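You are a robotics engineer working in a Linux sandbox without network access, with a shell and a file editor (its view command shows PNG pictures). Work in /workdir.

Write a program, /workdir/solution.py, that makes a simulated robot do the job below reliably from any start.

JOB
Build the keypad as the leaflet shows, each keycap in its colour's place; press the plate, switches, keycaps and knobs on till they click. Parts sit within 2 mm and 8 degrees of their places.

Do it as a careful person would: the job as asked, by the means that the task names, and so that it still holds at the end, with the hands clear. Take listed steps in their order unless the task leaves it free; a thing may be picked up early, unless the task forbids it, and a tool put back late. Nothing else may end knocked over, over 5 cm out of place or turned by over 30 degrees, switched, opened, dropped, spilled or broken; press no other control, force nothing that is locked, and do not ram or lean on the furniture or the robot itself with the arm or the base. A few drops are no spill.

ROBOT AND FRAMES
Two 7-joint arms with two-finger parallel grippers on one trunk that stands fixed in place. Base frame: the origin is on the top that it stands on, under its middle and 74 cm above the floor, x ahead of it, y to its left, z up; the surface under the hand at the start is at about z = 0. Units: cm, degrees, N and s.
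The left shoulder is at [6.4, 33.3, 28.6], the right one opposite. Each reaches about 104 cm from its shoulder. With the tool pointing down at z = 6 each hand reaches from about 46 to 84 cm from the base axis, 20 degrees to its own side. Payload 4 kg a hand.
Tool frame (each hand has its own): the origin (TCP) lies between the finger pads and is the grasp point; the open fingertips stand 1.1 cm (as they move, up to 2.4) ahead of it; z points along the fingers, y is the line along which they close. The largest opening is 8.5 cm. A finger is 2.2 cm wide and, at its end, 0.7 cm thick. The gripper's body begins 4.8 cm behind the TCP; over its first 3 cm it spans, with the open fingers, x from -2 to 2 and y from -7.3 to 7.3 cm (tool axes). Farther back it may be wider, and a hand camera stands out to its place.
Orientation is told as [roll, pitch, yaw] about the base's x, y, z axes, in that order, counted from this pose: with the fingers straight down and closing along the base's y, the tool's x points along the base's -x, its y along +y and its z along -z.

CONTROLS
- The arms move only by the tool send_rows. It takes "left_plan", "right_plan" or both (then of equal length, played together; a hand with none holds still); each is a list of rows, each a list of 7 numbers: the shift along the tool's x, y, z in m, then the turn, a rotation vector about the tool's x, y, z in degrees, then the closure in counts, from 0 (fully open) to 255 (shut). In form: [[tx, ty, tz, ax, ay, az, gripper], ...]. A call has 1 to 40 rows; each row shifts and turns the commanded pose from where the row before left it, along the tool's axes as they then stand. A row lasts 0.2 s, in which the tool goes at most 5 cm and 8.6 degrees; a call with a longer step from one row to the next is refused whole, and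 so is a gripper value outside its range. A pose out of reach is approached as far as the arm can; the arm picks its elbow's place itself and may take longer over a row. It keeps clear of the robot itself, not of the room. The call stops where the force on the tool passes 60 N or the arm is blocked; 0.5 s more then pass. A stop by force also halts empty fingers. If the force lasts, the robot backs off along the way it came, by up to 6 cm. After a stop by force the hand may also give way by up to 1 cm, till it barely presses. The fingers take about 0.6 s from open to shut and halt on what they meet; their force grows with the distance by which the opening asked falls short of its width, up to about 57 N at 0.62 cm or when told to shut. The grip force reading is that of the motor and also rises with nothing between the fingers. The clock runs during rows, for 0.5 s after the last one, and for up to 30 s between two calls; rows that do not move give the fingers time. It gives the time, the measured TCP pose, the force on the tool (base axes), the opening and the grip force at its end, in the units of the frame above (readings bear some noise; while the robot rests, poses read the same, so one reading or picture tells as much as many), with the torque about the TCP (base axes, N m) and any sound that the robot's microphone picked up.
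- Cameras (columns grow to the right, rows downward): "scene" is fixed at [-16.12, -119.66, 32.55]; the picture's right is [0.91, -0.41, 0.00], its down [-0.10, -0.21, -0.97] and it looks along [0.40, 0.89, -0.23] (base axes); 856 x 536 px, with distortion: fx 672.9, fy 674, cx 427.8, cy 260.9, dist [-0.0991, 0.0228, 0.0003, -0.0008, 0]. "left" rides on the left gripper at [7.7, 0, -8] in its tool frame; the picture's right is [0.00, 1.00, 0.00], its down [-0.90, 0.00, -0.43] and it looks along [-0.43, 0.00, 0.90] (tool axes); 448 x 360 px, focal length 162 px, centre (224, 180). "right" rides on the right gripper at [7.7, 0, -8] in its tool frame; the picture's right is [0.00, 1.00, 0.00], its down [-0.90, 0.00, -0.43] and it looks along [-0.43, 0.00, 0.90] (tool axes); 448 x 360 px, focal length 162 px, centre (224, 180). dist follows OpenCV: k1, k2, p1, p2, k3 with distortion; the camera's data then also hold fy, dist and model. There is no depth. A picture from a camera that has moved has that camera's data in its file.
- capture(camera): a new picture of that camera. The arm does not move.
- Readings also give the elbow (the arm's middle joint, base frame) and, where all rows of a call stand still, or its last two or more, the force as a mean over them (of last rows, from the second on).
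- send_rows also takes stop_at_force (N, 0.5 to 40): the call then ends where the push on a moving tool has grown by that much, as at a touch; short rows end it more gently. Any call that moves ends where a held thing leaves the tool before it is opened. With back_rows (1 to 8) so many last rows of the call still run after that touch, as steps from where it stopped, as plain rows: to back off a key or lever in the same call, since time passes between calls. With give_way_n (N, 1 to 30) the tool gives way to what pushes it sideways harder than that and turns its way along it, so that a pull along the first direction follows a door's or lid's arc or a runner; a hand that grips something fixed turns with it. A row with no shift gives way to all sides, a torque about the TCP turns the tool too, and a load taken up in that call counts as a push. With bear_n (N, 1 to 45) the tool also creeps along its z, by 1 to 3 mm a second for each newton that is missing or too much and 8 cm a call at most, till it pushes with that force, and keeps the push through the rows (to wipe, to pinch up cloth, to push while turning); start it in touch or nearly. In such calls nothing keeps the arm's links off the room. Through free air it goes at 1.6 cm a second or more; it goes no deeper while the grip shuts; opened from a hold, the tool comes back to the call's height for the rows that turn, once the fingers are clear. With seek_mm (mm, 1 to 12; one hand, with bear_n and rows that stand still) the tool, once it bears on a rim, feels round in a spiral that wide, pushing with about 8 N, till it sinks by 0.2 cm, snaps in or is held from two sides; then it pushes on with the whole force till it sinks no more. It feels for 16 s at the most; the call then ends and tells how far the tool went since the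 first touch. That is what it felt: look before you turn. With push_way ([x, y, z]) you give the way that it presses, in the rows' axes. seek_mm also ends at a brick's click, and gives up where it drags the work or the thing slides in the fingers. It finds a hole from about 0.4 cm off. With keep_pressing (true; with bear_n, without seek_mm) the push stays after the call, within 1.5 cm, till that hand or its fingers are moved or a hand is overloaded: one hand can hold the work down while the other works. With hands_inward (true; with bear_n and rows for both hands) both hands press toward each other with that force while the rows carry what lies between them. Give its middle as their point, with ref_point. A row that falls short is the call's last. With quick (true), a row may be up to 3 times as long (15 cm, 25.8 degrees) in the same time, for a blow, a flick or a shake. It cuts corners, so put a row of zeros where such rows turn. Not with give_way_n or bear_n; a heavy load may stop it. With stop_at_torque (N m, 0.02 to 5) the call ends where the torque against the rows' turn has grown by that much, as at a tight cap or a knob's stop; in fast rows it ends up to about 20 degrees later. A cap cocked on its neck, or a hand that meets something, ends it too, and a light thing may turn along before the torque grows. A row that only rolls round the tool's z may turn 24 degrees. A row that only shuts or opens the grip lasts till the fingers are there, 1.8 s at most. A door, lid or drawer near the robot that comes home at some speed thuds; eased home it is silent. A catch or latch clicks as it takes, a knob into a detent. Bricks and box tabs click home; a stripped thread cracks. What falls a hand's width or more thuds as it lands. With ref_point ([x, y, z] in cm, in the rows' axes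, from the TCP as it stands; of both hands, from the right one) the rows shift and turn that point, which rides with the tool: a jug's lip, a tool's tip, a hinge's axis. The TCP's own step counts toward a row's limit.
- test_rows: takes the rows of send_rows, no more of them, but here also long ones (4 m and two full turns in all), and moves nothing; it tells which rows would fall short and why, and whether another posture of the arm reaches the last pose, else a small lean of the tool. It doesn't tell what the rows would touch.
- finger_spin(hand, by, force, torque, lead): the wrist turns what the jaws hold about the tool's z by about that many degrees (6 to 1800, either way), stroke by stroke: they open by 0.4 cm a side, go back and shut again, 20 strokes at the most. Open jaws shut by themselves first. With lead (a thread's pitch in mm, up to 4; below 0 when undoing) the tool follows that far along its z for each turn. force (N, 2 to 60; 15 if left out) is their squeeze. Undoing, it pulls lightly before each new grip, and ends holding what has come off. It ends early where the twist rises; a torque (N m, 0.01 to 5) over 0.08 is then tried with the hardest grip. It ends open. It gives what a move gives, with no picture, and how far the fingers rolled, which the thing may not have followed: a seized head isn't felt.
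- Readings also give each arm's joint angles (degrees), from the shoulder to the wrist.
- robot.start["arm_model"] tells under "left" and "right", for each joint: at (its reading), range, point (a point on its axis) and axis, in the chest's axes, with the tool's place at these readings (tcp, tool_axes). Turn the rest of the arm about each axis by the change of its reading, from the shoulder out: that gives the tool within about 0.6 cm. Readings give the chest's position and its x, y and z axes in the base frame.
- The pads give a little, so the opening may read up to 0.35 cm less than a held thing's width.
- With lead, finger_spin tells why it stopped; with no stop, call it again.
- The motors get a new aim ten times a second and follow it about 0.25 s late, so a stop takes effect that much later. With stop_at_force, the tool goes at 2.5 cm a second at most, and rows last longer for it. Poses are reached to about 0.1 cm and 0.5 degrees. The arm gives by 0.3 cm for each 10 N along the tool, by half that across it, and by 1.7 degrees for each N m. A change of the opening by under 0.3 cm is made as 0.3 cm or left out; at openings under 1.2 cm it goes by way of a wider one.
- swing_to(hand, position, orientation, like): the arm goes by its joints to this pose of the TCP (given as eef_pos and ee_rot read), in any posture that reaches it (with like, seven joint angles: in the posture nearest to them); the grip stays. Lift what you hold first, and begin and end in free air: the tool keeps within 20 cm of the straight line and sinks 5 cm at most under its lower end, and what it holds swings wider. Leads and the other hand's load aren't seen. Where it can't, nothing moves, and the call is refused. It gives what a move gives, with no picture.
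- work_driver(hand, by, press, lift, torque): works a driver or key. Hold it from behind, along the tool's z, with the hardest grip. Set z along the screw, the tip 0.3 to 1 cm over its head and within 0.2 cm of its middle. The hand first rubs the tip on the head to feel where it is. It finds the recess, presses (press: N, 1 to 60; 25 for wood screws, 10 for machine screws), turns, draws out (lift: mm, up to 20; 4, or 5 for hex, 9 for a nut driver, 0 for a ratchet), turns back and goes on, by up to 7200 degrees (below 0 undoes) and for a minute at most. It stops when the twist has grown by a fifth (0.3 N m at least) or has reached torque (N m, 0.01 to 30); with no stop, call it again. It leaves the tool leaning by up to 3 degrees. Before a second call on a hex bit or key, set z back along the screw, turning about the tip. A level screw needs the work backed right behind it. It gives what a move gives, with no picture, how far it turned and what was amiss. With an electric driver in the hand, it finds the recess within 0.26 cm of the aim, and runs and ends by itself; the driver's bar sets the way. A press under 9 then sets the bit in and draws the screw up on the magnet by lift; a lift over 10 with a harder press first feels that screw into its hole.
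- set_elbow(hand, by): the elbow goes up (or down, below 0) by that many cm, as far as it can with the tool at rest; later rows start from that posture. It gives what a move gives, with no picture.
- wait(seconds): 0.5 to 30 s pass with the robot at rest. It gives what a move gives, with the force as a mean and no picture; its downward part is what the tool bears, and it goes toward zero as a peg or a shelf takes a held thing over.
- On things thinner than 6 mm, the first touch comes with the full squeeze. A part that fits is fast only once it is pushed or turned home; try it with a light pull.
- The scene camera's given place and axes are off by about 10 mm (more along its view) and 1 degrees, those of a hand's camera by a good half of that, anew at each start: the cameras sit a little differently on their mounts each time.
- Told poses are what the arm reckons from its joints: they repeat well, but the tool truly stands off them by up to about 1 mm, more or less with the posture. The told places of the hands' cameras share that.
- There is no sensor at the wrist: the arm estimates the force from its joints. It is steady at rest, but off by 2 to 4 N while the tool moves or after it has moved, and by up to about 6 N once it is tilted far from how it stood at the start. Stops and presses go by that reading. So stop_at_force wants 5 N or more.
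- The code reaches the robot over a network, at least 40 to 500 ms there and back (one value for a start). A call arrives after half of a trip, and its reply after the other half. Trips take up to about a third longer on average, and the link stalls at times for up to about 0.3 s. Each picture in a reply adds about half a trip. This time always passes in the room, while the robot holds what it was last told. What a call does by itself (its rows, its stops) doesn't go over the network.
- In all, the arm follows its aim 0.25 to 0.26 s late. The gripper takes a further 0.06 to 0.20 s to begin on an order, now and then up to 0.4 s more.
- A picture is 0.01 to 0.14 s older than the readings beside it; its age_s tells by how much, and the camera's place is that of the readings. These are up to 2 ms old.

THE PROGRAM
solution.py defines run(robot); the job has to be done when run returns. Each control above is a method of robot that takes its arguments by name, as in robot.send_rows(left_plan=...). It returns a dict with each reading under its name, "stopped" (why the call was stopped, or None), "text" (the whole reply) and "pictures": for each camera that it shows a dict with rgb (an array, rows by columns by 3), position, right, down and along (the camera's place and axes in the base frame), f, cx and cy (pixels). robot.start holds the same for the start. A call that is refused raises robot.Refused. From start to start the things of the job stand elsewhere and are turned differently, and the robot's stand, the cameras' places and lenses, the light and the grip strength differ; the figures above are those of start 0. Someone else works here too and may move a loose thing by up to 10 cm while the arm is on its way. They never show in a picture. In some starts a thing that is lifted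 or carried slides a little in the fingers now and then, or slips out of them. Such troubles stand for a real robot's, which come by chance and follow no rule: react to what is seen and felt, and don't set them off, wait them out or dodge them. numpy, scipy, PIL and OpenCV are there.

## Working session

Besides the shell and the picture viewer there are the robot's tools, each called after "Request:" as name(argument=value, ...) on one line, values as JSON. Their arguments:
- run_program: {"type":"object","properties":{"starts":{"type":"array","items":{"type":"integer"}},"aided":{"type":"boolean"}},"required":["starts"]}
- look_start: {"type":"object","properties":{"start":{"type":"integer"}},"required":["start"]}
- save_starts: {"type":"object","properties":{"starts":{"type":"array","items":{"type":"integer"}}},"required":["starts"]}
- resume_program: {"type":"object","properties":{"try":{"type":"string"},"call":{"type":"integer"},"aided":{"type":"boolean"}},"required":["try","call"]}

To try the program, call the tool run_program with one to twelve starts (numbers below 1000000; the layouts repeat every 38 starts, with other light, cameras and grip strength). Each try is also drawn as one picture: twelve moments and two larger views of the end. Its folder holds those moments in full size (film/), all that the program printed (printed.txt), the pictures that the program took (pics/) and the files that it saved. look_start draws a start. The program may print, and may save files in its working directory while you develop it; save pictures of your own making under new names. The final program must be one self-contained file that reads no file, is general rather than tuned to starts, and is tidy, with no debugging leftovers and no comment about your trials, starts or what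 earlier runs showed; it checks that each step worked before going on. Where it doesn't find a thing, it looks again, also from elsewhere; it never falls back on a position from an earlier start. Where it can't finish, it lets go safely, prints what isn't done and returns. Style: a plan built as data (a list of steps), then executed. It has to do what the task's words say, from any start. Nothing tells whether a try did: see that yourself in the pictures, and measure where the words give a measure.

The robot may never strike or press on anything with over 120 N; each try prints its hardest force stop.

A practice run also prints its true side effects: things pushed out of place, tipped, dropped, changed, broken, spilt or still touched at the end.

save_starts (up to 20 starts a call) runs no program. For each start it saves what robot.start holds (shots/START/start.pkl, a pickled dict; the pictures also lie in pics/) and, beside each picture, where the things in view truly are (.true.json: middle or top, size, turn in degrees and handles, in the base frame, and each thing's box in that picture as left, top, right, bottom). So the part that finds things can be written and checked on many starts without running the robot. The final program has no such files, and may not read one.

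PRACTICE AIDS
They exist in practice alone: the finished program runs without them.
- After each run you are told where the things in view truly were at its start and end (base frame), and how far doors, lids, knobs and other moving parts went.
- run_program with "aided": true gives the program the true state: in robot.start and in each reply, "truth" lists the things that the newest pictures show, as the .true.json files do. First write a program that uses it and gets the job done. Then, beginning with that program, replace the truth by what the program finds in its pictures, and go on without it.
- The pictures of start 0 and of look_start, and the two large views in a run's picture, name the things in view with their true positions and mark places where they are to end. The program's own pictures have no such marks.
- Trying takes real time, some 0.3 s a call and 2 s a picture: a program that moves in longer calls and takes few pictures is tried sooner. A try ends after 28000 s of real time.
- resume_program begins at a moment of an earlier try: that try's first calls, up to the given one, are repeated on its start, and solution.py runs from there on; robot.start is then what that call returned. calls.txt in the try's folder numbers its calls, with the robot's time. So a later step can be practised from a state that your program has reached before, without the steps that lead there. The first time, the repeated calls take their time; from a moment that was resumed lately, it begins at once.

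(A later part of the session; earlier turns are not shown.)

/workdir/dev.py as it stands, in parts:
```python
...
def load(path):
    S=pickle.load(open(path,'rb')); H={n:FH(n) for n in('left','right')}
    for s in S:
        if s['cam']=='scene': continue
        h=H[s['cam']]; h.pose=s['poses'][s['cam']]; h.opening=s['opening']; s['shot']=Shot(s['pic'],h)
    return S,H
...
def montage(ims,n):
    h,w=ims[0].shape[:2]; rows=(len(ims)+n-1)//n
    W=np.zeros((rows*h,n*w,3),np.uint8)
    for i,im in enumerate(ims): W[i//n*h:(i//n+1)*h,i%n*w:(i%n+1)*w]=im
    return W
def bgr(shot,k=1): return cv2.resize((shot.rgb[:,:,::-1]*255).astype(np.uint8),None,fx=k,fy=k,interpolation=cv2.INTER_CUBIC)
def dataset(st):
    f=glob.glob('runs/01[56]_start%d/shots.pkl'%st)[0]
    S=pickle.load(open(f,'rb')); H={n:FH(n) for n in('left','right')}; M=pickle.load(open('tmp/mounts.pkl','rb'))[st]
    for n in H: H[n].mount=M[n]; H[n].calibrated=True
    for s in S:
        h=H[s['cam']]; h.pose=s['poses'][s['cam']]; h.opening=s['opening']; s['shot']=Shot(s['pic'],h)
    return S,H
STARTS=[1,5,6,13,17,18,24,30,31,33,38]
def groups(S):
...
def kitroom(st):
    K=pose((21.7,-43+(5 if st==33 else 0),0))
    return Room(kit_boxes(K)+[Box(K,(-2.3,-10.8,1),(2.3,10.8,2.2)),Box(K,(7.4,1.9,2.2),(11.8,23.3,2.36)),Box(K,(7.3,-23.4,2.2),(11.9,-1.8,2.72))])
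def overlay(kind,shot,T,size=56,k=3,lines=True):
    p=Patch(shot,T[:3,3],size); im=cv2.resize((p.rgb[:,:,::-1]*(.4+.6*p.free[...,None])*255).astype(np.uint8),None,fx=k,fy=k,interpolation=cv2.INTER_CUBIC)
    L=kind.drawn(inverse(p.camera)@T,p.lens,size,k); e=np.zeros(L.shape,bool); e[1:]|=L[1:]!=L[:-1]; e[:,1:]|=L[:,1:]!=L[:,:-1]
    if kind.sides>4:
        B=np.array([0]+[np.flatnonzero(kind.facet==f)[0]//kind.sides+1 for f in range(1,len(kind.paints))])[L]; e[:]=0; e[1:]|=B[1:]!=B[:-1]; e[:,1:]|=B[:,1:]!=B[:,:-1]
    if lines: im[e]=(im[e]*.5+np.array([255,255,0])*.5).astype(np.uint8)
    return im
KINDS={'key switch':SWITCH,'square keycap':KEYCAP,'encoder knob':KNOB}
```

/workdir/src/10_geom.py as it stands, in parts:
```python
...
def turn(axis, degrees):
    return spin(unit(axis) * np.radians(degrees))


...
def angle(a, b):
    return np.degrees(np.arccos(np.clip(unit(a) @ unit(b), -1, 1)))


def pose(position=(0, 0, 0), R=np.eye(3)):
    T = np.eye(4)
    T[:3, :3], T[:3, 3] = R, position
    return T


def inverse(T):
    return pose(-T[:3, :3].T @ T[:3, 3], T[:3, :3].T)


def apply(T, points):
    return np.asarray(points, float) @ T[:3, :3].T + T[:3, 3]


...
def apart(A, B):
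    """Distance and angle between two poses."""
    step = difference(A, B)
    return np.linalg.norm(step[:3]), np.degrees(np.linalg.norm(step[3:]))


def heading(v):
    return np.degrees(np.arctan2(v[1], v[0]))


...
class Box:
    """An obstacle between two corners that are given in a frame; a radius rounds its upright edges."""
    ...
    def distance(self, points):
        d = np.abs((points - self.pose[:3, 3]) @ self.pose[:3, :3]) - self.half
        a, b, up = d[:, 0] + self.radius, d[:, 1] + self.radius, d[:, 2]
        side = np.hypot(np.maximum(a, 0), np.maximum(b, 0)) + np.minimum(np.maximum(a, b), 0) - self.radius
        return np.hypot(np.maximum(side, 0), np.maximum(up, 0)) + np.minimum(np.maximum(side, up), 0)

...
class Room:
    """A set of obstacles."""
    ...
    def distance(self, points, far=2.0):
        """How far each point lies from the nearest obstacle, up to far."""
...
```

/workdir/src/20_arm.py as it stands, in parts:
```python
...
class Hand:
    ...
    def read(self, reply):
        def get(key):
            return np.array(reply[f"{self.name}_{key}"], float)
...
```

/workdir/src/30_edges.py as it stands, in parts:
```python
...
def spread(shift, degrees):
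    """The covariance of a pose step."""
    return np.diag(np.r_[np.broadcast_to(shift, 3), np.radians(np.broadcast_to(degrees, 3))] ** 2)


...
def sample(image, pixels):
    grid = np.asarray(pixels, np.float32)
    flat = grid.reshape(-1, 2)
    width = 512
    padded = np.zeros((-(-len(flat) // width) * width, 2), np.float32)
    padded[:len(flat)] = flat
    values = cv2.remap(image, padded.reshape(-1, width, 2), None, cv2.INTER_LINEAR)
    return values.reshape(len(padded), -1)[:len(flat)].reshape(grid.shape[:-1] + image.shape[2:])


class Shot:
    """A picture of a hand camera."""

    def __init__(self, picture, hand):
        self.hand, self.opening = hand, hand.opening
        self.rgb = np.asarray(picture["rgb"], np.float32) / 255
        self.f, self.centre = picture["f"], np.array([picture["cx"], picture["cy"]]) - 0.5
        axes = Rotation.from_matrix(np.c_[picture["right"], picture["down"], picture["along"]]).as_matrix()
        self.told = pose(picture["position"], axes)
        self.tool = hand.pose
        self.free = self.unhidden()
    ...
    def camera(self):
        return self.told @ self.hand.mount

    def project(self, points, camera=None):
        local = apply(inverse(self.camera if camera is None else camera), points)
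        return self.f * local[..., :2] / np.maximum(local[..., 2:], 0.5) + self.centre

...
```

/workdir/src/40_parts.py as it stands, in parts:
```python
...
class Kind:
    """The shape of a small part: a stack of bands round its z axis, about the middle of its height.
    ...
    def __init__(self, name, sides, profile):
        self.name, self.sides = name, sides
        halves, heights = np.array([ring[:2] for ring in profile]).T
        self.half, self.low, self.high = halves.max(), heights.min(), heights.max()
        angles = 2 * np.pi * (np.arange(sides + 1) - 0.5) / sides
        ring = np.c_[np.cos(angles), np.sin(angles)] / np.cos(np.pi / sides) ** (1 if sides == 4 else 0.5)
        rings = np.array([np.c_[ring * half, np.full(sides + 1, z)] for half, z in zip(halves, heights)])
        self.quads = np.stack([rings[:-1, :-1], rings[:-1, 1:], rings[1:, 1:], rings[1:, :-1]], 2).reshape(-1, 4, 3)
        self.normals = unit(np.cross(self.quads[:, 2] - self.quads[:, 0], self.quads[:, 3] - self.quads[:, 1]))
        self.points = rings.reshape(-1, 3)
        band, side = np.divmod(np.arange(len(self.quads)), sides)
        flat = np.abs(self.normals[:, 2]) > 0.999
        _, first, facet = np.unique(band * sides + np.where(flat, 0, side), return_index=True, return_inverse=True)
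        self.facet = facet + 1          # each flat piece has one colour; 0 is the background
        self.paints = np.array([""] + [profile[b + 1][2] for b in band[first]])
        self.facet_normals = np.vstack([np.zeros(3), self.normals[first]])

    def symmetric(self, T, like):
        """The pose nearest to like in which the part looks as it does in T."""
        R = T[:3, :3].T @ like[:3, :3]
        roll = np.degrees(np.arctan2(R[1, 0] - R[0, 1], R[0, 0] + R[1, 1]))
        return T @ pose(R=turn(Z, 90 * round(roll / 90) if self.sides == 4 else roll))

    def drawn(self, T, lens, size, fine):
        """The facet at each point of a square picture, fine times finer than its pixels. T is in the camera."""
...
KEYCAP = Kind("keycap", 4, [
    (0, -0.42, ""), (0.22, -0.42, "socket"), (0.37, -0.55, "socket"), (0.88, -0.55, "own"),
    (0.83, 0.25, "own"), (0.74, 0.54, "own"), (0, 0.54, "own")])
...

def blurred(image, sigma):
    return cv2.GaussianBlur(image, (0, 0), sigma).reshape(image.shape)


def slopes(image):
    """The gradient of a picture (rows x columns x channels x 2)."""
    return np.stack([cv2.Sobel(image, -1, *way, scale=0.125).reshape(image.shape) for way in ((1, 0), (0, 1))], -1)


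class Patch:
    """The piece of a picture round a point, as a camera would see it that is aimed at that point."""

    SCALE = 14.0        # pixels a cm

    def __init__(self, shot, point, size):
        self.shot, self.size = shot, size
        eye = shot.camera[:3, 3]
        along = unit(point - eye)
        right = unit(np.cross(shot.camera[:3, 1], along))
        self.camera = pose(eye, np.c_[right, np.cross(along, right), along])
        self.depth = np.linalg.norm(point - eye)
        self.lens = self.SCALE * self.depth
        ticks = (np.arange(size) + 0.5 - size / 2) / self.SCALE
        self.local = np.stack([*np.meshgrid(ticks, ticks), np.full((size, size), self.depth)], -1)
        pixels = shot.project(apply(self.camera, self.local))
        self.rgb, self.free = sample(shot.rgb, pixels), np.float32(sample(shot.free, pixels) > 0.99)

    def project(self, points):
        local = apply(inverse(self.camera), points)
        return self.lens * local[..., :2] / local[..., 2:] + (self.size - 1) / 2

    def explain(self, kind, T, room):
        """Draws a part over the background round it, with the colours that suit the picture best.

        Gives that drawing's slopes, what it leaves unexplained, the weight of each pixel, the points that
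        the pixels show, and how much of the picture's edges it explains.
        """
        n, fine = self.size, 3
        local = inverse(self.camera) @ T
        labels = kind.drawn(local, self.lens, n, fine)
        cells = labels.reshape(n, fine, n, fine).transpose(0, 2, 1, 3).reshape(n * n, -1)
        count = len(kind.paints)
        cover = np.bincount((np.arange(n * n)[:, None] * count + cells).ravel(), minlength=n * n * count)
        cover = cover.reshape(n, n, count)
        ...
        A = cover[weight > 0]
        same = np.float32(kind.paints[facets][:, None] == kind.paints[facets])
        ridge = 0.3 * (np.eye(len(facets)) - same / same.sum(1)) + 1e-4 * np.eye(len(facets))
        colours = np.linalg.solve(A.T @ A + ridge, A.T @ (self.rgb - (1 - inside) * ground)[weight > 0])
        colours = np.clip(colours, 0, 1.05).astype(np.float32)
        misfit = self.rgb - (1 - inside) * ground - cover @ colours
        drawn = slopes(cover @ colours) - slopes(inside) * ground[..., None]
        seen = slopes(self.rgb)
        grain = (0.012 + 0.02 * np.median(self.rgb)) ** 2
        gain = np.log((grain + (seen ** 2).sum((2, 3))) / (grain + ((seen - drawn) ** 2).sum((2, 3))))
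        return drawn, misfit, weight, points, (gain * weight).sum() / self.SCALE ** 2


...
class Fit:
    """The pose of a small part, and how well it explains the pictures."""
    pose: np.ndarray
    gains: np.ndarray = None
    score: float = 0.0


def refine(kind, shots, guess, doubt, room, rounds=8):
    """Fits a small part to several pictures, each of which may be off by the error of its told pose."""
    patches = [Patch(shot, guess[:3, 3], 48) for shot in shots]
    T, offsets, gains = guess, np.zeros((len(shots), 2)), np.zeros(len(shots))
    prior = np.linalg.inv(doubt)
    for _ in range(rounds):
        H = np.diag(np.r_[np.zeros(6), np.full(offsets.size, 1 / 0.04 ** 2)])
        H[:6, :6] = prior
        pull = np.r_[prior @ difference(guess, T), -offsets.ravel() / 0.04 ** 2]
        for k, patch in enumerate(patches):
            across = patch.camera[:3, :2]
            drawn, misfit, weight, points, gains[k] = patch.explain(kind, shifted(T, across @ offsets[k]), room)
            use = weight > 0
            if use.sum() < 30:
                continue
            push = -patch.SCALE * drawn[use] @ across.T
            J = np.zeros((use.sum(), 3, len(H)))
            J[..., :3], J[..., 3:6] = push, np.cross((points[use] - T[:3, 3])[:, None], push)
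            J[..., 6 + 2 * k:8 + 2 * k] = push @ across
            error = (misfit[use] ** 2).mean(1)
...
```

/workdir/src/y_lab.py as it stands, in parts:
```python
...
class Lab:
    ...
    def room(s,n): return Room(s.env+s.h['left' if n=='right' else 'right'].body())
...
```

View /workdir/tmp/m.png

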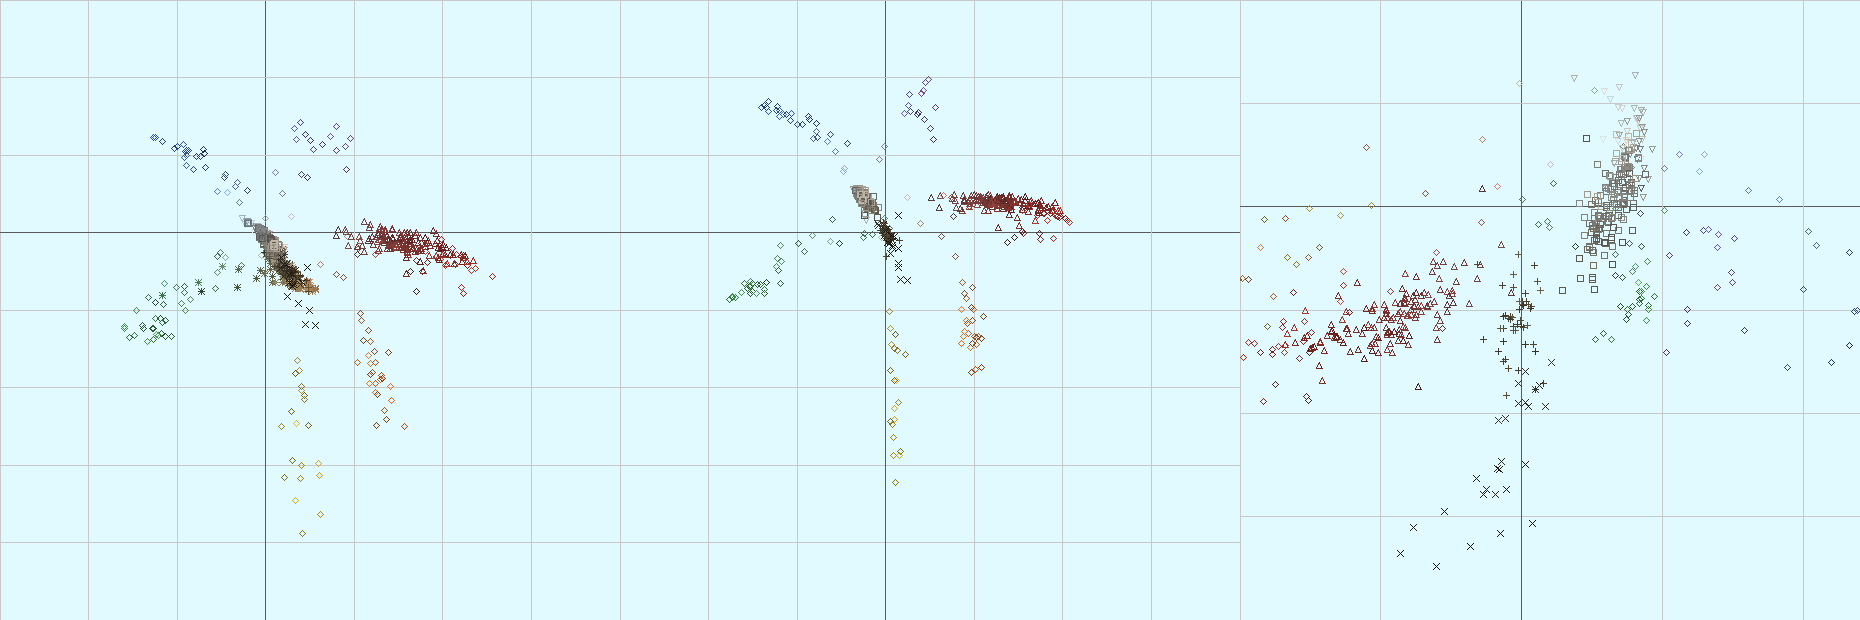

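```bash
cd /workdir && python3 - <<'E'
s=open('/workdir/src/30_edges.py').read()
s=s.replace('''class Shot:
    """A picture of a hand camera."""
''','''def blurred(image, sigma):
    return cv2.GaussianBlur(image, (0, 0), sigma).reshape(image.shape)


def ramp(values, none, full):
    return np.clip((values - none) / (full - none), 0, 1)


# Hues as directions from grey, in the plane of log(red / green) and log(blue / green); wood lies a short way
# out between orange and yellow.
HUES = {"red": -3, "orange": -52, "yellow": -83, "green": -141, "blue": 131, "purple": 61}
WOOD = np.float32([0.13, -0.2])
TINTS = ["wood", "white", "black", *HUES]


def tints(rgb, free):
    """How much each pixel looks like each of TINTS, judged against the wood round it."""
    def chroma(logs):
        return logs[..., (0, 2)] - logs[..., 1:2]

    logs = np.log(blurred(rgb, 0.6) + 0.03)
    tone = chroma(logs)
    warm = (free > 0) & (np.abs(tone - (0.15, -0.3)) < (0.2, 0.22)).all(2) & (logs.mean(2) > -1.7)
    usual = np.median(tone[warm], 0) if warm.any() else WOOD
    wood = np.float32((free > 0) & (np.linalg.norm(tone - usual, axis=2) < 0.11) & (logs.mean(2) > -1.9))
    sums = cv2.resize(np.dstack([logs * wood[..., None], wood]), None, fx=0.25, fy=0.25, interpolation=cv2.INTER_AREA)
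    sums = cv2.resize(blurred(sums, 3) + 0.02 * blurred(sums, 12) + 1e-4 * sums.mean((0, 1)), wood.shape[::-1])
    logs = logs - sums[..., :3] / (sums[..., 3:] + 1e-12)
    tone, light = chroma(logs) + WOOD, logs.mean(2)
    strength, hue = np.linalg.norm(tone, axis=2), np.degrees(np.arctan2(tone[..., 1], tone[..., 0]))
    foreign = np.linalg.norm(tone - WOOD, axis=2)
    colours = [ramp(np.abs((hue - middle + 180) % 360 - 180), wide + 4, wide - 4) * ramp(strength, 0.14, 0.3)
               * ramp(foreign, 0.16, 0.34) for middle, wide in zip(HUES.values(), (27, 17, 17, 38, 36, 32))]
    colourful = np.max(colours, 0)
    black = ramp(light, -0.45, -0.95) * (1 - colourful * ramp(strength, 0.4, 0.6))
    white = ramp(logs[..., 2] - logs[..., 0], 0.1, 0.22) * (1 - colourful) * (1 - black)
    return np.dstack([ramp(foreign, 0.22, 0.1) * (1 - black) * (1 - white), white, black,
                      *(colour * (1 - black) for colour in colours)]).astype(np.float32)


class Shot:
    """A picture of a hand camera."""
''')
s=s.replace('''    def project(self, points, camera=None):
        local = apply(inverse(self.camera if camera is None else camera), points)
''','''    @functools.cached_property
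    def tints(self):
        return tints(self.rgb, self.free)

    def project(self, points):
        local = apply(inverse(self.camera), points)
''')
s=s.replace('''    values = cv2.remap(image, padded.reshape(-1, width, 2), None, cv2.INTER_LINEAR)
''','''    values = cv2.remap(image, padded.reshape(-1, width, 2), None, cv2.INTER_LINEAR)
''')
open('/workdir/src/30_edges.py','w').write(s)
s=open('/workdir/src/40_parts.py').read()
s=s.replace('''def blurred(image, sigma):
    return cv2.GaussianBlur(image, (0, 0), sigma).reshape(image.shape)


''','')
open('/workdir/src/40_parts.py','w').write(s)
E
cat >> dev.py <<'E'
PAL=np.array([(.55,.5,.4),(1,1,1),(0,0,0),(1,0,0),(1,.5,0),(1,1,0),(0,.8,0),(0,.3,1),(.7,0,1)])
def tintview(shot):
    t=shot.tints; im=t@PAL+np.clip(1-t.sum(2,keepdims=True),0,1)*np.array([0,1,1]); return (np.clip(im,0,1)[:,:,::-1]*(.3+.7*shot.free[...,None])*255).astype(np.uint8)
E
cat > t17.py <<'E'
from dev import *
ims=[]
for st,k in ((30,0),(30,4),(38,1),(38,-2),(18,3),(18,-1),(33,1),(6,-3),(31,2),(17,4)):
    S,H=dataset(st); s=[s for s in S if s['tag'] in('survey','lookout')][k]['shot']
    t=time.time(); s.tints; ims+=[bgr(s)[:280],tintview(s)[:280]]
print(time.time()-t)
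cv2.imwrite('tmp/m.png',montage(ims,4))
E
./py t17.py
```

```text
0.06027936935424805
```

View /workdir/tmp/m.png

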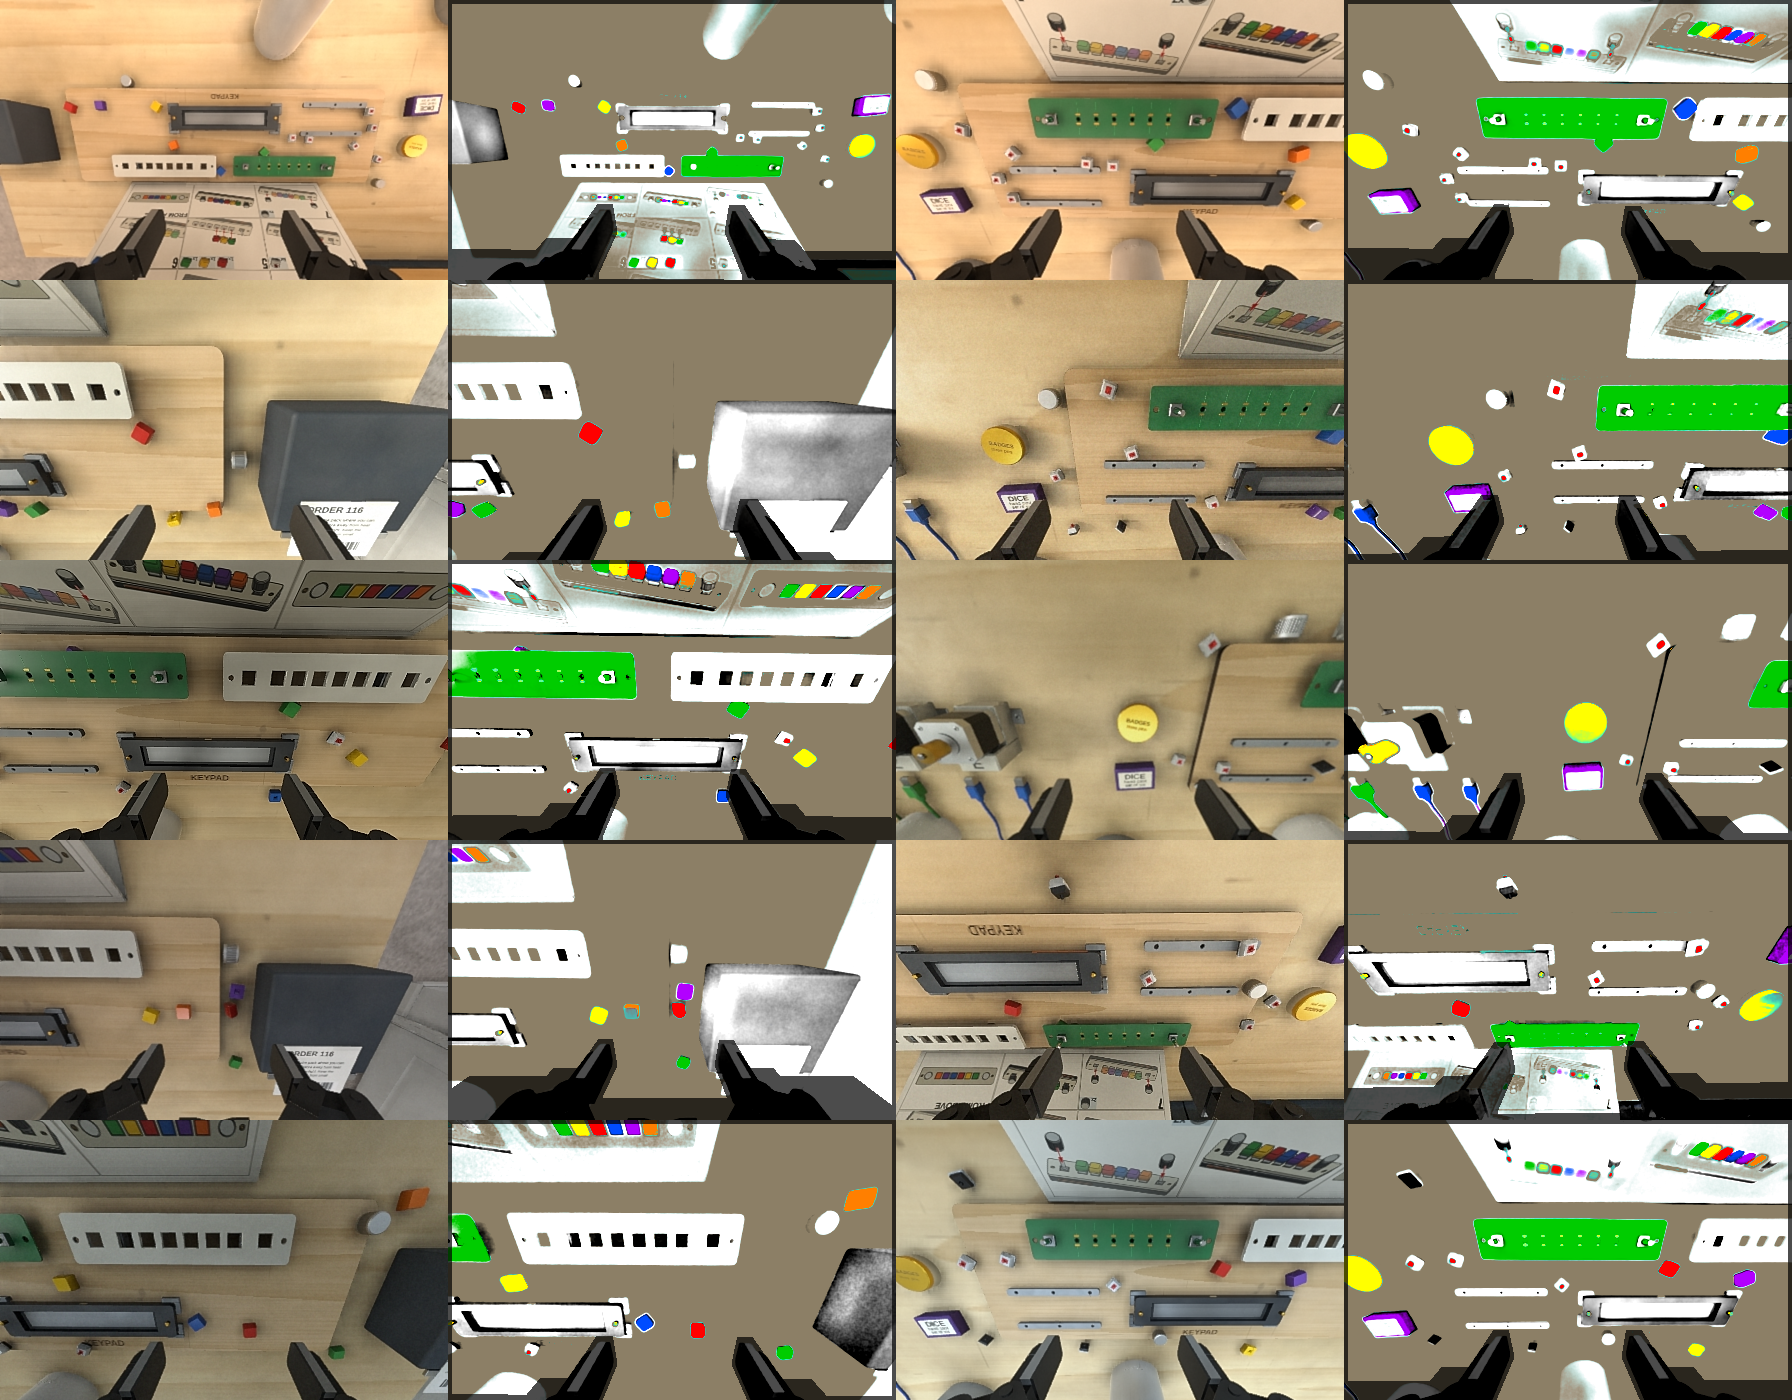

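```bash
cd /workdir && python3 - <<'E'
s=open('/workdir/src/40_parts.py').read()
s=s.replace('''        self.rgb, self.free = sample(shot.rgb, pixels), np.float32(sample(shot.free, pixels) > 0.99)
''','''        self.rgb, self.free = sample(shot.rgb, pixels), np.float32(sample(shot.free, pixels) > 0.99)
        self.pixels, self.grain = pixels, (0.012 + 0.02 * np.median(self.rgb)) ** 2
''')
s=s.replace('''    def explain(self, kind, T, room):''','''    def evidence(self, kind, colour):
        """For each of the kind's paints, from -1 to 1: how well each pixel suits it."""
        suits = [[SUITS[paint].get("own" if tint == colour else tint, 0.0) for paint in kind.palette] for tint in TINTS]
        return (2 * sample(self.shot.tints, self.pixels) @ np.float32(suits) - 1) * self.free[..., None]

    def matches(self, kind, colour, attitudes):
        """How well the part suits the patch in each attitude, at every second pixel (rows x columns x attitudes)."""
        size, centre = 36, self.camera[:3, :3].T
        labels = np.array([kind.drawn(pose(Z * self.depth, centre @ R), self.lens, size, 1) for R in attitudes])
        paints = np.float32(kind.paints[:, None] == kind.palette)
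        looks = np.float32(np.c_[0.35 * kind.facet_normals, paints])[labels]
        outlines = directions(slopes(looks.reshape(-1, size, looks.shape[-1])), 0.03).reshape(*labels.shape, 2)
        stamps = np.concatenate([0.5 * paints[labels], outlines], 3).transpose(0, 3, 1, 2)
        seen = directions(slopes(self.rgb), self.grain) * self.free[..., None]
        layers = np.dstack([self.evidence(kind, colour), blurred(seen.astype(np.float32), 1.0)])
        windows = np.lib.stride_tricks.sliding_window_view(layers, (size, size), (0, 1))[::2, ::2]
        return windows.reshape(*windows.shape[:2], -1) @ stamps.reshape(len(stamps), -1).T / self.SCALE ** 2

    def explain(self, kind, colour, T, room):''')
s=s.replace('''        grain = (0.012 + 0.02 * np.median(self.rgb)) ** 2
        gain = np.log((grain + (seen ** 2).sum((2, 3))) / (grain + ((seen - drawn) ** 2).sum((2, 3))))
        return drawn, misfit, weight, points, (gain * weight).sum() / self.SCALE ** 2
''','''        edges = np.log((self.grain + (seen ** 2).sum((2, 3))) / (self.grain + ((seen - drawn) ** 2).sum((2, 3))))
        paint = (cover @ np.float32(kind.paints[facets][:, None] == kind.palette) * self.evidence(kind, colour)).sum(2)
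        return drawn, misfit, weight, points, np.tensordot([edges, paint], weight) / self.SCALE ** 2
''')
s=s.replace('''the pixels show, and how much of the picture's edges it explains.''','''the pixels show, and the areas (cm2) in which it explains the picture's edges and its tints.''')
s=s.replace('''        self.facet_normals =''','''        self.palette = np.unique(self.paints[1:])
        self.facet_normals =''')
s=s.replace('''def slopes(image):''','''SUITS = {
    "black": {"black": 1, "white": 0.3}, "white": {"white": 1, "black": 0.3, "red": 0.3},
    "red": {"red": 1, "white": 0.3, "black": 0.3}, "own": {"own": 1, "white": 0.45, "black": 0.45},
    "socket": {"own": 1, "white": 0.7, "black": 1, "wood": 0.3},
    "metal": {"white": 1, "wood": 0.45, "black": 0.2}, "knurl": {"white": 0.85, "wood": 0.45, "black": 0.6}}


def slopes(image):''')
s=s.replace('''class Patch:''','''def directions(slope, grain):
    """The direction of the edge at each pixel, as a vector of twice its angle; near 1 long at a clear edge."""
    x, y = slope[..., 0], slope[..., 1]
    return np.stack([(x * x - y * y).sum(-1), (2 * x * y).sum(-1)], -1) / ((x * x + y * y).sum(-1) + grain)[..., None]


class Patch:''')
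s=s.replace('''    gains: np.ndarray = None
    score: float = 0.0
''','''    gains: np.ndarray           # for each picture: of edges, and of tints

    @property
    def score(self):
        return self.gains.mean(0).sum()
''')
s=s.replace('def refine(kind, shots,','def refine(kind, colour, shots,').replace('np.zeros((len(shots), 2)), np.zeros(len(shots))','np.zeros((len(shots), 2)), np.zeros((len(shots), 2))').replace('patch.explain(kind, shifted','patch.explain(kind, colour, shifted')
s+='''

def attitudes(kind):
    """The ways in which a part may lie, about 15 degrees apart."""
    def tipped(tilts, rolls, yaws):
        return [turn(Z, yaw) @ turn(X, tilt) @ turn(Z, roll) for tilt in tilts for roll in rolls for yaw in yaws]

    square = kind.sides == 4
    return np.array(tipped((0, 180), (0,), range(0, 90 if square else 1, 10))
                    + tipped((15, 30, 45, 60, 75, 92, 110, 125, 140), (0,), range(0, 360, 12))
                    + tipped((25, 45) if square else (), (22, 45, 68), range(0, 360, 24)))


def search(kind, colour, shots, near, room, tries=6):
    """The poses that suit the pictures best, for a part that lies within 1 cm of a point."""
    ways = attitudes(kind)
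    places = near + np.stack(np.meshgrid(*[np.arange(-0.9, 0.95, 0.15)] * 3), -1).reshape(-1, 3)
    places = places[room.distance(places) > 0.3] if room.distance(places).max() > 0.3 else places
    total = 0
    for shot in shots:
        patch = Patch(shot, near, 72)
        matches = patch.matches(kind, colour, ways)
        column, row = np.clip(np.round((patch.project(places) - 17.5) / 2).astype(int), 0, len(matches) - 1).T
        total = total + matches[row, column]
    starts = []
    for k in np.argsort(-total.max(0)):
        T = pose(places[total[:, k].argmax()], ways[k])
        if all(apart(kind.symmetric(T, other), other)[1] > 22 for other in starts):
            starts.append(T)
        if len(starts) == tries:
            break
    fits = [refine(kind, colour, shots, T, spread(0.5, 20), room, 12) for T in starts]
    return sorted(fits, key=lambda fit: -fit.score)
'''
open('/workdir/src/40_parts.py','w').write(s)
E
cat >> dev.py <<'E'
def hue_of(shots,c):
    v=sum(sample(s.tints,s.project(np.array(c)+np.random.randn(60,3)*.25)).mean(0) for s in shots); return TINTS[3+np.argmax(v[3:])]
def tilt_of(T): return angle(T[:3,2],Z)
def roll_of(T): return (heading(T[2,:2])+45)%90-45
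E
cat > t18.py <<'E'
from dev import *
from multiprocessing import Pool
cv2.setNumThreads(1)
def job(st):
    S,H=dataset(st); room=Room(kitroom(st).things+[Box(np.eye(4),(-10,-110,-5),(56,100,0))]); out=[]
    rng=np.random.default_rng(st)
    for t,shots in groups(S):
        if len(shots)<2: continue
        kind=KINDS[t['name']]; col=hue_of(shots,t['centre']) if kind is KEYCAP else None
        c=time.time(); F=search(kind,col,shots,t['centre']+rng.normal(0,.25,3),room); f=F[0]
        riv=[g for g in F if apart(kind.symmetric(g.pose,f.pose),f.pose)[1]>20]
        out.append((st,t,col,len(shots),f,riv[0] if riv else None,time.time()-c))
    return out
if __name__=='__main__':
    R=sum(Pool(2).map(job,STARTS,1),[]); pickle.dump(R,open('tmp/fits.pkl','wb'))
    for name in KINDS:
        r=[x for x in R if x[1]['name']==name]
        e=np.array([tilt_of(x[4].pose)-x[1]['tilt'] for x in r]); d=np.array([x[4].pose[:3,3]-x[1]['centre'] for x in r])
        print(name,len(r),'tilt err',np.percentile(np.abs(e),[50,90,100]),'pos',d.mean(0),d.std(0),'score',np.percentile([x[4].score for x in r],[0,10,50]),'t',np.mean([x[6] for x in r]).round(2))
        for x,ee,dd in zip(r,e,d):
            m=x[4].score-x[5].score if x[5] else 9
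            if x[1]['tilt']>0 or abs(ee)>6 or np.abs(dd).max()>.18 or m<.4: print('  ',x[0],x[2],x[3],'true',x[1]['tilt'],'fit %.0f roll %.0f'%(tilt_of(x[4].pose),roll_of(x[4].pose)),dd,x[4].gains.mean(0),'margin %.2f'%m,x[5] and round(tilt_of(x[5].pose)))
E
export OMP_NUM_THREADS=1 OPENBLAS_NUM_THREADS=1; time ./py t18.py
```

```text
key switch 64 tilt err [1.47 2.31 4.58] pos [ 0.02  0.   -0.  ] [0.07 0.05 0.04] score [2.88 3.94 5.02] t 1.24
   1 None 2 true 31 fit 30 roll -4 [ 0.02 -0.01  0.05] [3.91 1.49] margin 9.00 None
   1 None 3 true 107 fit 105 roll -0 [-0.03 -0.02 -0.08] [3.6  1.29] margin 3.21 145
   5 None 3 true 107 fit 105 roll 1 [0.11 0.04 0.03] [2.94 0.96] margin 9.00 None
   5 None 2 true 136 fit 134 roll -0 [ 0.19  0.03 -0.04] [2.68 1.27] margin 1.29 164
   6 None 3 true 107 fit 105 roll 1 [-0.01 -0.01  0.03] [2.6  1.13] margin 9.00 None
   6 None 2 true 107 fit 104 roll -1 [0.08 0.08 0.19] [3.3  1.46] margin 2.04 134
   13 None 3 true 0 fit 1 roll -37 [ 0.21  0.02 -0.1 ] [3.21 1.64] margin 9.00 None
   13 None 2 true 118 fit 119 roll 9 [ 0.2   0.04 -0.1 ] [2.02 0.86] margin 1.39 127
   17 None 3 true 118 fit 116 roll 0 [-0.02  0.07  0.01] [2.95 1.17] margin 9.00 None
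   17 None 3 true 136 fit 136 roll 0 [-0.12  0.07 -0.08] [2.43 1.56] margin 2.08 156
   17 None 2 true 107 fit 105 roll -0 [0.01 0.03 0.01] [2.4  1.04] margin 2.88 125
   18 None 3 true 107 fit 103 roll -1 [0.03 0.06 0.02] [3.56 0.9 ] margin 2.37 78
   24 None 3 true 75 fit 74 roll 1 [ 0.04 -0.05 -0.02] [2.71 1.21] margin 9.00 None
   31 None 3 true 118 fit 116 roll 3 [ 0.05 -0.06  0.04] [3.68 0.99] margin 9.00 None
   31 None 3 true 107 fit 104 roll -0 [ 0.04 -0.1   0.09] [4.4  0.93] margin 9.00 None
   33 None 3 true 31 fit 33 roll 2 [ 0.01 -0.01  0.04] [3.57 1.49] margin 9.00 None
   38 None 3 true 107 fit 106 roll 1 [0.01 0.05 0.02] [2.95 0.92] margin 9.00 None
   38 None 3 true 118 fit 117 roll -1 [0.06 0.01 0.01] [2.7  1.23] margin 9.00 None
square keycap 62 tilt err [  0.92   1.98 171.58] pos [-0.03 -0.    0.  ] [0.17 0.12 0.06] score [2.97 4.87 6.43] t 1.05
   1 purple 3 true 180 fit 179 roll -31 [-0.02  0.04 -0.01] [5.54 2.97] margin 2.22 4
   6 purple 3 true 26 fit 26 roll 44 [-0.04  0.1   0.11] [2.66 2.86] margin 1.47 159
   6 green 3 true 0 fit 170 roll -36 [-0.43 -0.65  0.2 ] [0.5  2.47] margin 0.12 111
   13 orange 3 true 180 fit 179 roll 12 [ 0.05 -0.03 -0.03] [5.32 2.18] margin 3.00 0
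   17 yellow 3 true 180 fit 180 roll -1 [ 0.07 -0.04 -0.05] [4.75 2.46] margin 2.44 2
   18 blue 3 true 180 fit 179 roll -27 [ 0.02 -0.06 -0.06] [4.17 2.66] margin 2.08 3
   24 purple 3 true 93 fit 92 roll -0 [-0.07  0.02  0.03] [2.55 2.17] margin 1.16 87
   24 green 3 true 0 fit 172 roll -26 [-1.22  0.65  0.4 ] [0.44 2.88] margin 0.54 53
   31 purple 3 true 0 fit 6 roll -7 [-0.1  -0.07 -0.04] [1.87 1.9 ] margin 0.07 174
   33 purple 3 true 180 fit 179 roll -35 [0.05 0.03 0.02] [4.08 2.87] margin 2.15 1
   33 red 3 true 113 fit 113 roll 0 [0.   0.01 0.02] [2.09 2.6 ] margin 0.75 68
encoder knob 22 tilt err [ 2.47  3.94 65.16] pos [0.01 0.01 0.03] [0.09 0.06 0.05] score [3.18 4.84 6.13] t 1.53
   1 None 3 true 90 fit 90 roll 4 [-0.1   0.05 -0.11] [4.2  1.91] margin 2.22 14
   5 None 3 true 32 fit 31 roll 7 [0.06 0.   0.15] [3.82 2.39] margin 0.67 148
   13 None 3 true 90 fit 25 roll -16 [ 0.35  0.13 -0.02] [1.06 2.12] margin 0.09 16
   18 None 3 true 90 fit 44 roll -4 [-0.08  0.07  0.08] [1.57 2.74] margin 0.45 11
   33 None 3 true 90 fit 92 roll -2 [-0.    0.07  0.02] [3.57 1.97] margin 0.45 87
   38 None 3 true 90 fit 91 roll -5 [-0.04 -0.    0.06] [3.58 2.22] margin 0.12 88
real	1m37.485s
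user	3m2.211s
sys	0m4.354s
```

```bash
cd /workdir && cat > t19.py <<'E'
from dev import *
ims=[]
for st in (1,5,13,18,33,38):
    S,H=dataset(st); room=Room(kitroom(st).things+[Box(np.eye(4),(-10,-110,-5),(56,100,0))])
    for t,shots in groups(S):
        if t['name']!='encoder knob' or t['tilt']==0: continue
        F=[refine(KNOB,None,shots,pose(t['centre'],turn(Z,y)@turn(X,t['tilt'])),spread(.5,20),room,12) for y in range(0,360,20)]
        F.sort(key=lambda f:-f.score); f=F[0]
        print(st,t['yaw'],[(round(tilt_of(g.pose)),round(heading(g.pose[:3,2])),g.gains.mean(0).round(1).tolist()) for g in F[:5]])
        ims+=[overlay(KNOB,s,f.pose,lines=l) for l in(0,1) for s in shots[:3]]
cv2.imwrite('tmp/m.png',montage(ims,6))
E
./py t19.py
```

```text
1 -1.0 [(90, 89, [4.2, 1.9]), (89, 90, [3.9, 1.9]), (86, -91, [3.9, 1.8]), (86, -90, [3.7, 1.8]), (86, -88, [3.6, 1.8])]
5 -122.0 [(32, -180, [4.0, 2.4]), (31, 176, [3.9, 2.4]), (31, -175, [3.7, 2.4]), (28, 166, [3.1, 2.4]), (28, -168, [3.0, 2.4])]
13 -176.0 [(90, 93, [3.4, 1.6]), (90, 93, [3.3, 1.6]), (90, 93, [3.1, 1.6]), (90, 94, [2.9, 1.6]), (89, -87, [2.7, 1.6])]
18 89.0 [(92, 0, [3.9, 2.4]), (93, 0, [3.9, 2.4]), (88, 179, [3.7, 2.5]), (86, 177, [3.2, 2.5]), (84, 172, [2.3, 2.3])]
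33 179.0 [(92, -90, [3.7, 2.0]), (92, -90, [3.7, 2.0]), (92, -91, [3.6, 2.0]), (85, 89, [3.2, 2.0]), (84, 88, [3.1, 2.0])]
38 -179.0 [(92, 93, [3.6, 2.2]), (92, 93, [3.6, 2.2]), (89, -89, [3.7, 2.1]), (89, -88, [3.6, 2.1]), (91, 93, [3.5, 2.2])]
```

View /workdir/tmp/m.png

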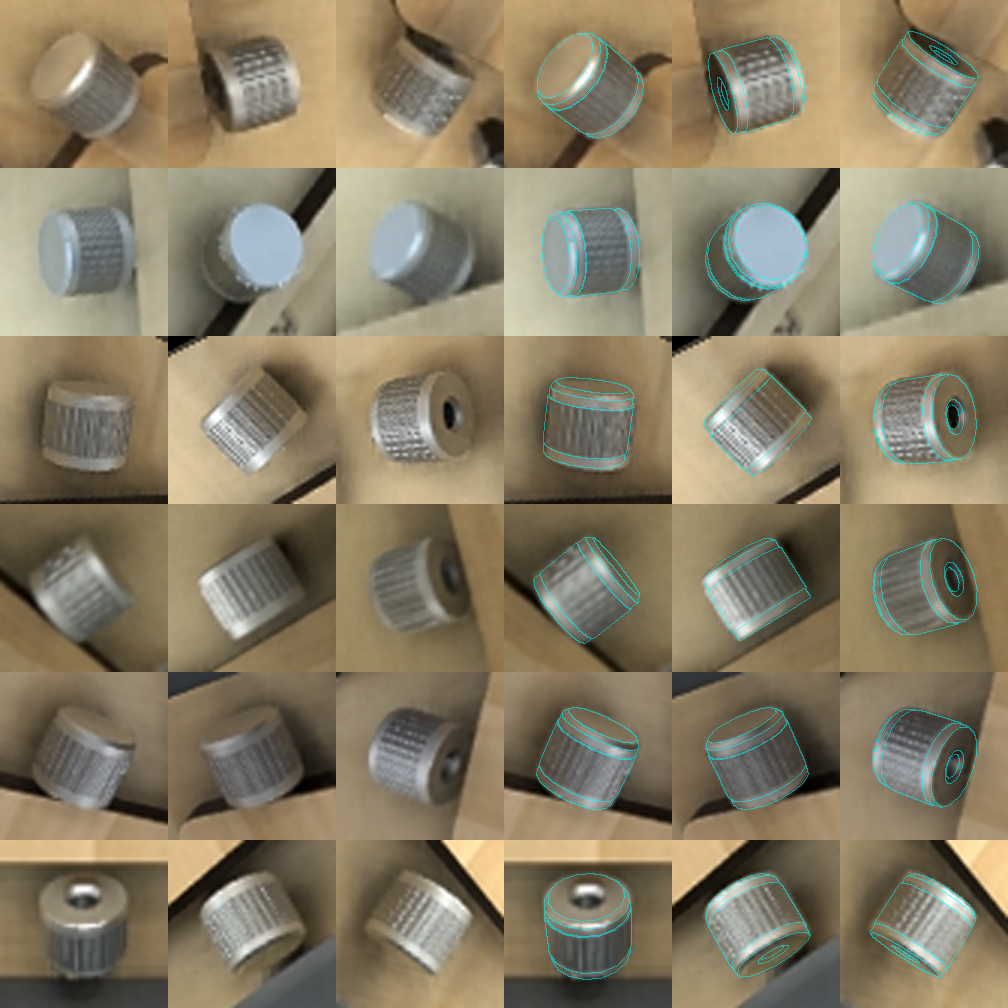

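```bash
cd /workdir && python3 - <<'E'
s=open('/workdir/src/40_parts.py').read()
s=s.replace('''        looks = np.float32(np.c_[0.35 * kind.facet_normals, paints])[labels]
''','''        stripes = (kind.paints == "knurl") * (np.arange(len(paints)) % 2)
        looks = np.float32(np.c_[0.35 * kind.facet_normals, 0.5 * stripes, paints])[labels]
''')
open('/workdir/src/40_parts.py','w').write(s)
E
cat > t20.py <<'E'
from dev import *
from multiprocessing import Pool
cv2.setNumThreads(1)
R=pickle.load(open('tmp/fits.pkl','rb')); name=sys.argv[1]
D=[]
for st in STARTS:
    S,H=dataset(st); room=Room(kitroom(st).things+[Box(np.eye(4),(-10,-110,-5),(56,100,0))])
    for t,shots in groups(S):
        x=[x for x in R if x[0]==st and x[1]==t]
        if not x or t['name']!=name or len(shots)<3: continue
        x=x[0]
        if abs(tilt_of(x[4].pose)-t['tilt'])>6 or x[4].gains[:,0].mean()<1.9 or (st==38 and 'knob' in name and t['tilt']): continue
        if t['tilt']>0 or 'knob' in name or len(D)%1==0 and st in(5,17,24): D.append((shots,x[4].pose,room,x[2],t['tilt']))
print(len(D))
if 'keycap' in name:
    def mk(p): return Kind('k',4,[(0,p[6],''),(p[4],p[6],'socket'),(p[5],-.55,'socket'),(p[0],-.55,'own'),(p[1],p[2],'own'),(p[3],p[7],'own'),(0,p[7],'own')])
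    p=np.array([.88,.83,.25,.74,.22,.37,-.42,.54])
elif 'switch' in name:
    def mk(p): return Kind('s',4,[(0,p[0],''),(p[1],p[0],'black'),(p[1],p[2],'black'),(p[3],p[2],'black'),(p[4],p[5],'black'),(p[4],-.095,'black'),(p[6],-.095,p[13]>.5 and 'white' or 'black'),(p[6],-.015,'white'),(p[7],-.015,'white'),(p[8],p[9],'white'),(p[10],p[9],'white'),(p[11],p[9],'red'),(p[11],p[12],'red'),(0,p[12],'red')])
    p=np.array([-.925,.17,-.595,.58,.7,-.4,.78,.72,.55,.565,.3,.17,.925,1])
else:
    def mk(p): return Kind('n',16,[(0,p[0],''),(p[1],p[0],'black'),(p[2],-.85,'socket'),(p[3],-.85,'metal'),(p[3],p[4],'metal'),(p[5],p[4]+.02,'knurl'),(p[5],p[6],'knurl'),(p[3],p[6]+.02,'knurl'),(p[3],p[7],'metal'),(p[8],p[9],'metal'),(0,p[9],'metal')])
    p=np.array([-.8,.3,.42,.97,-.62,1.,.5,.72,.86,.85])
def one(a):
    p,i=a; s,G,r,c,tl=D[i]; return refine(mk(p),c,s,G,spread(.1,3),r,3).gains[:,0].mean()
P=Pool(2)
def val(p): return np.mean(P.map(one,[(p,i) for i in range(len(D))]))
best=val(p); print(best)
for step in(.04,.02,.015):
    for i in range(min(13,len(p))):
        for sg in(1,-1):
            ok=False
            while True:
                q=p.copy(); q[i]+=sg*step; v=val(q)
                if v>best+.003: best,p,ok=v,q,True
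                else: break
            if ok: break
    print(step,p.round(3).tolist(),best,flush=True)
E
export OMP_NUM_THREADS=1 OPENBLAS_NUM_THREADS=1; for n in "square keycap" "key switch" "encoder knob"; do ./py t20.py "$n"; done
```

```text
22
3.6753495480075027
0.04 [0.88, 0.83, 0.13, 0.74, 0.22, 0.37, -0.42, 0.54] 3.7564875700257043
0.02 [0.88, 0.85, 0.09, 0.74, 0.22, 0.37, -0.42, 0.52] 3.793496359478344
0.015 [0.88, 0.85, 0.075, 0.74, 0.22, 0.37, -0.42, 0.52] 3.8028232888741935
23
3.161955745323844
0.04 [-0.805, 0.13, -0.555, 0.58, 0.66, -0.4, 0.78, 0.72, 0.55, 0.565, 0.3, 0.13, 0.925, 1.0] 3.4156345284503433
0.02 [-0.805, 0.13, -0.555, 0.6, 0.66, -0.4, 0.78, 0.72, 0.55, 0.565, 0.3, 0.13, 0.925, 1.0] 3.4355395945949825
0.015 [-0.82, 0.13, -0.555, 0.6, 0.66, -0.4, 0.78, 0.735, 0.535, 0.565, 0.3, 0.13, 0.925, 1.0] 3.469269182371056
19
4.041506712896783
0.04 [-0.8, 0.3, 0.42, 0.97, -0.62, 1.04, 0.54, 0.76, 0.9, 0.81] 4.3685962610077445
0.02 [-0.8, 0.3, 0.42, 0.97, -0.58, 1.04, 0.56, 0.76, 0.9, 0.83] 4.409841311605353
0.015 [-0.8, 0.3, 0.42, 0.985, -0.58, 1.04, 0.56, 0.76, 0.9, 0.83] 4.416036689490603
```

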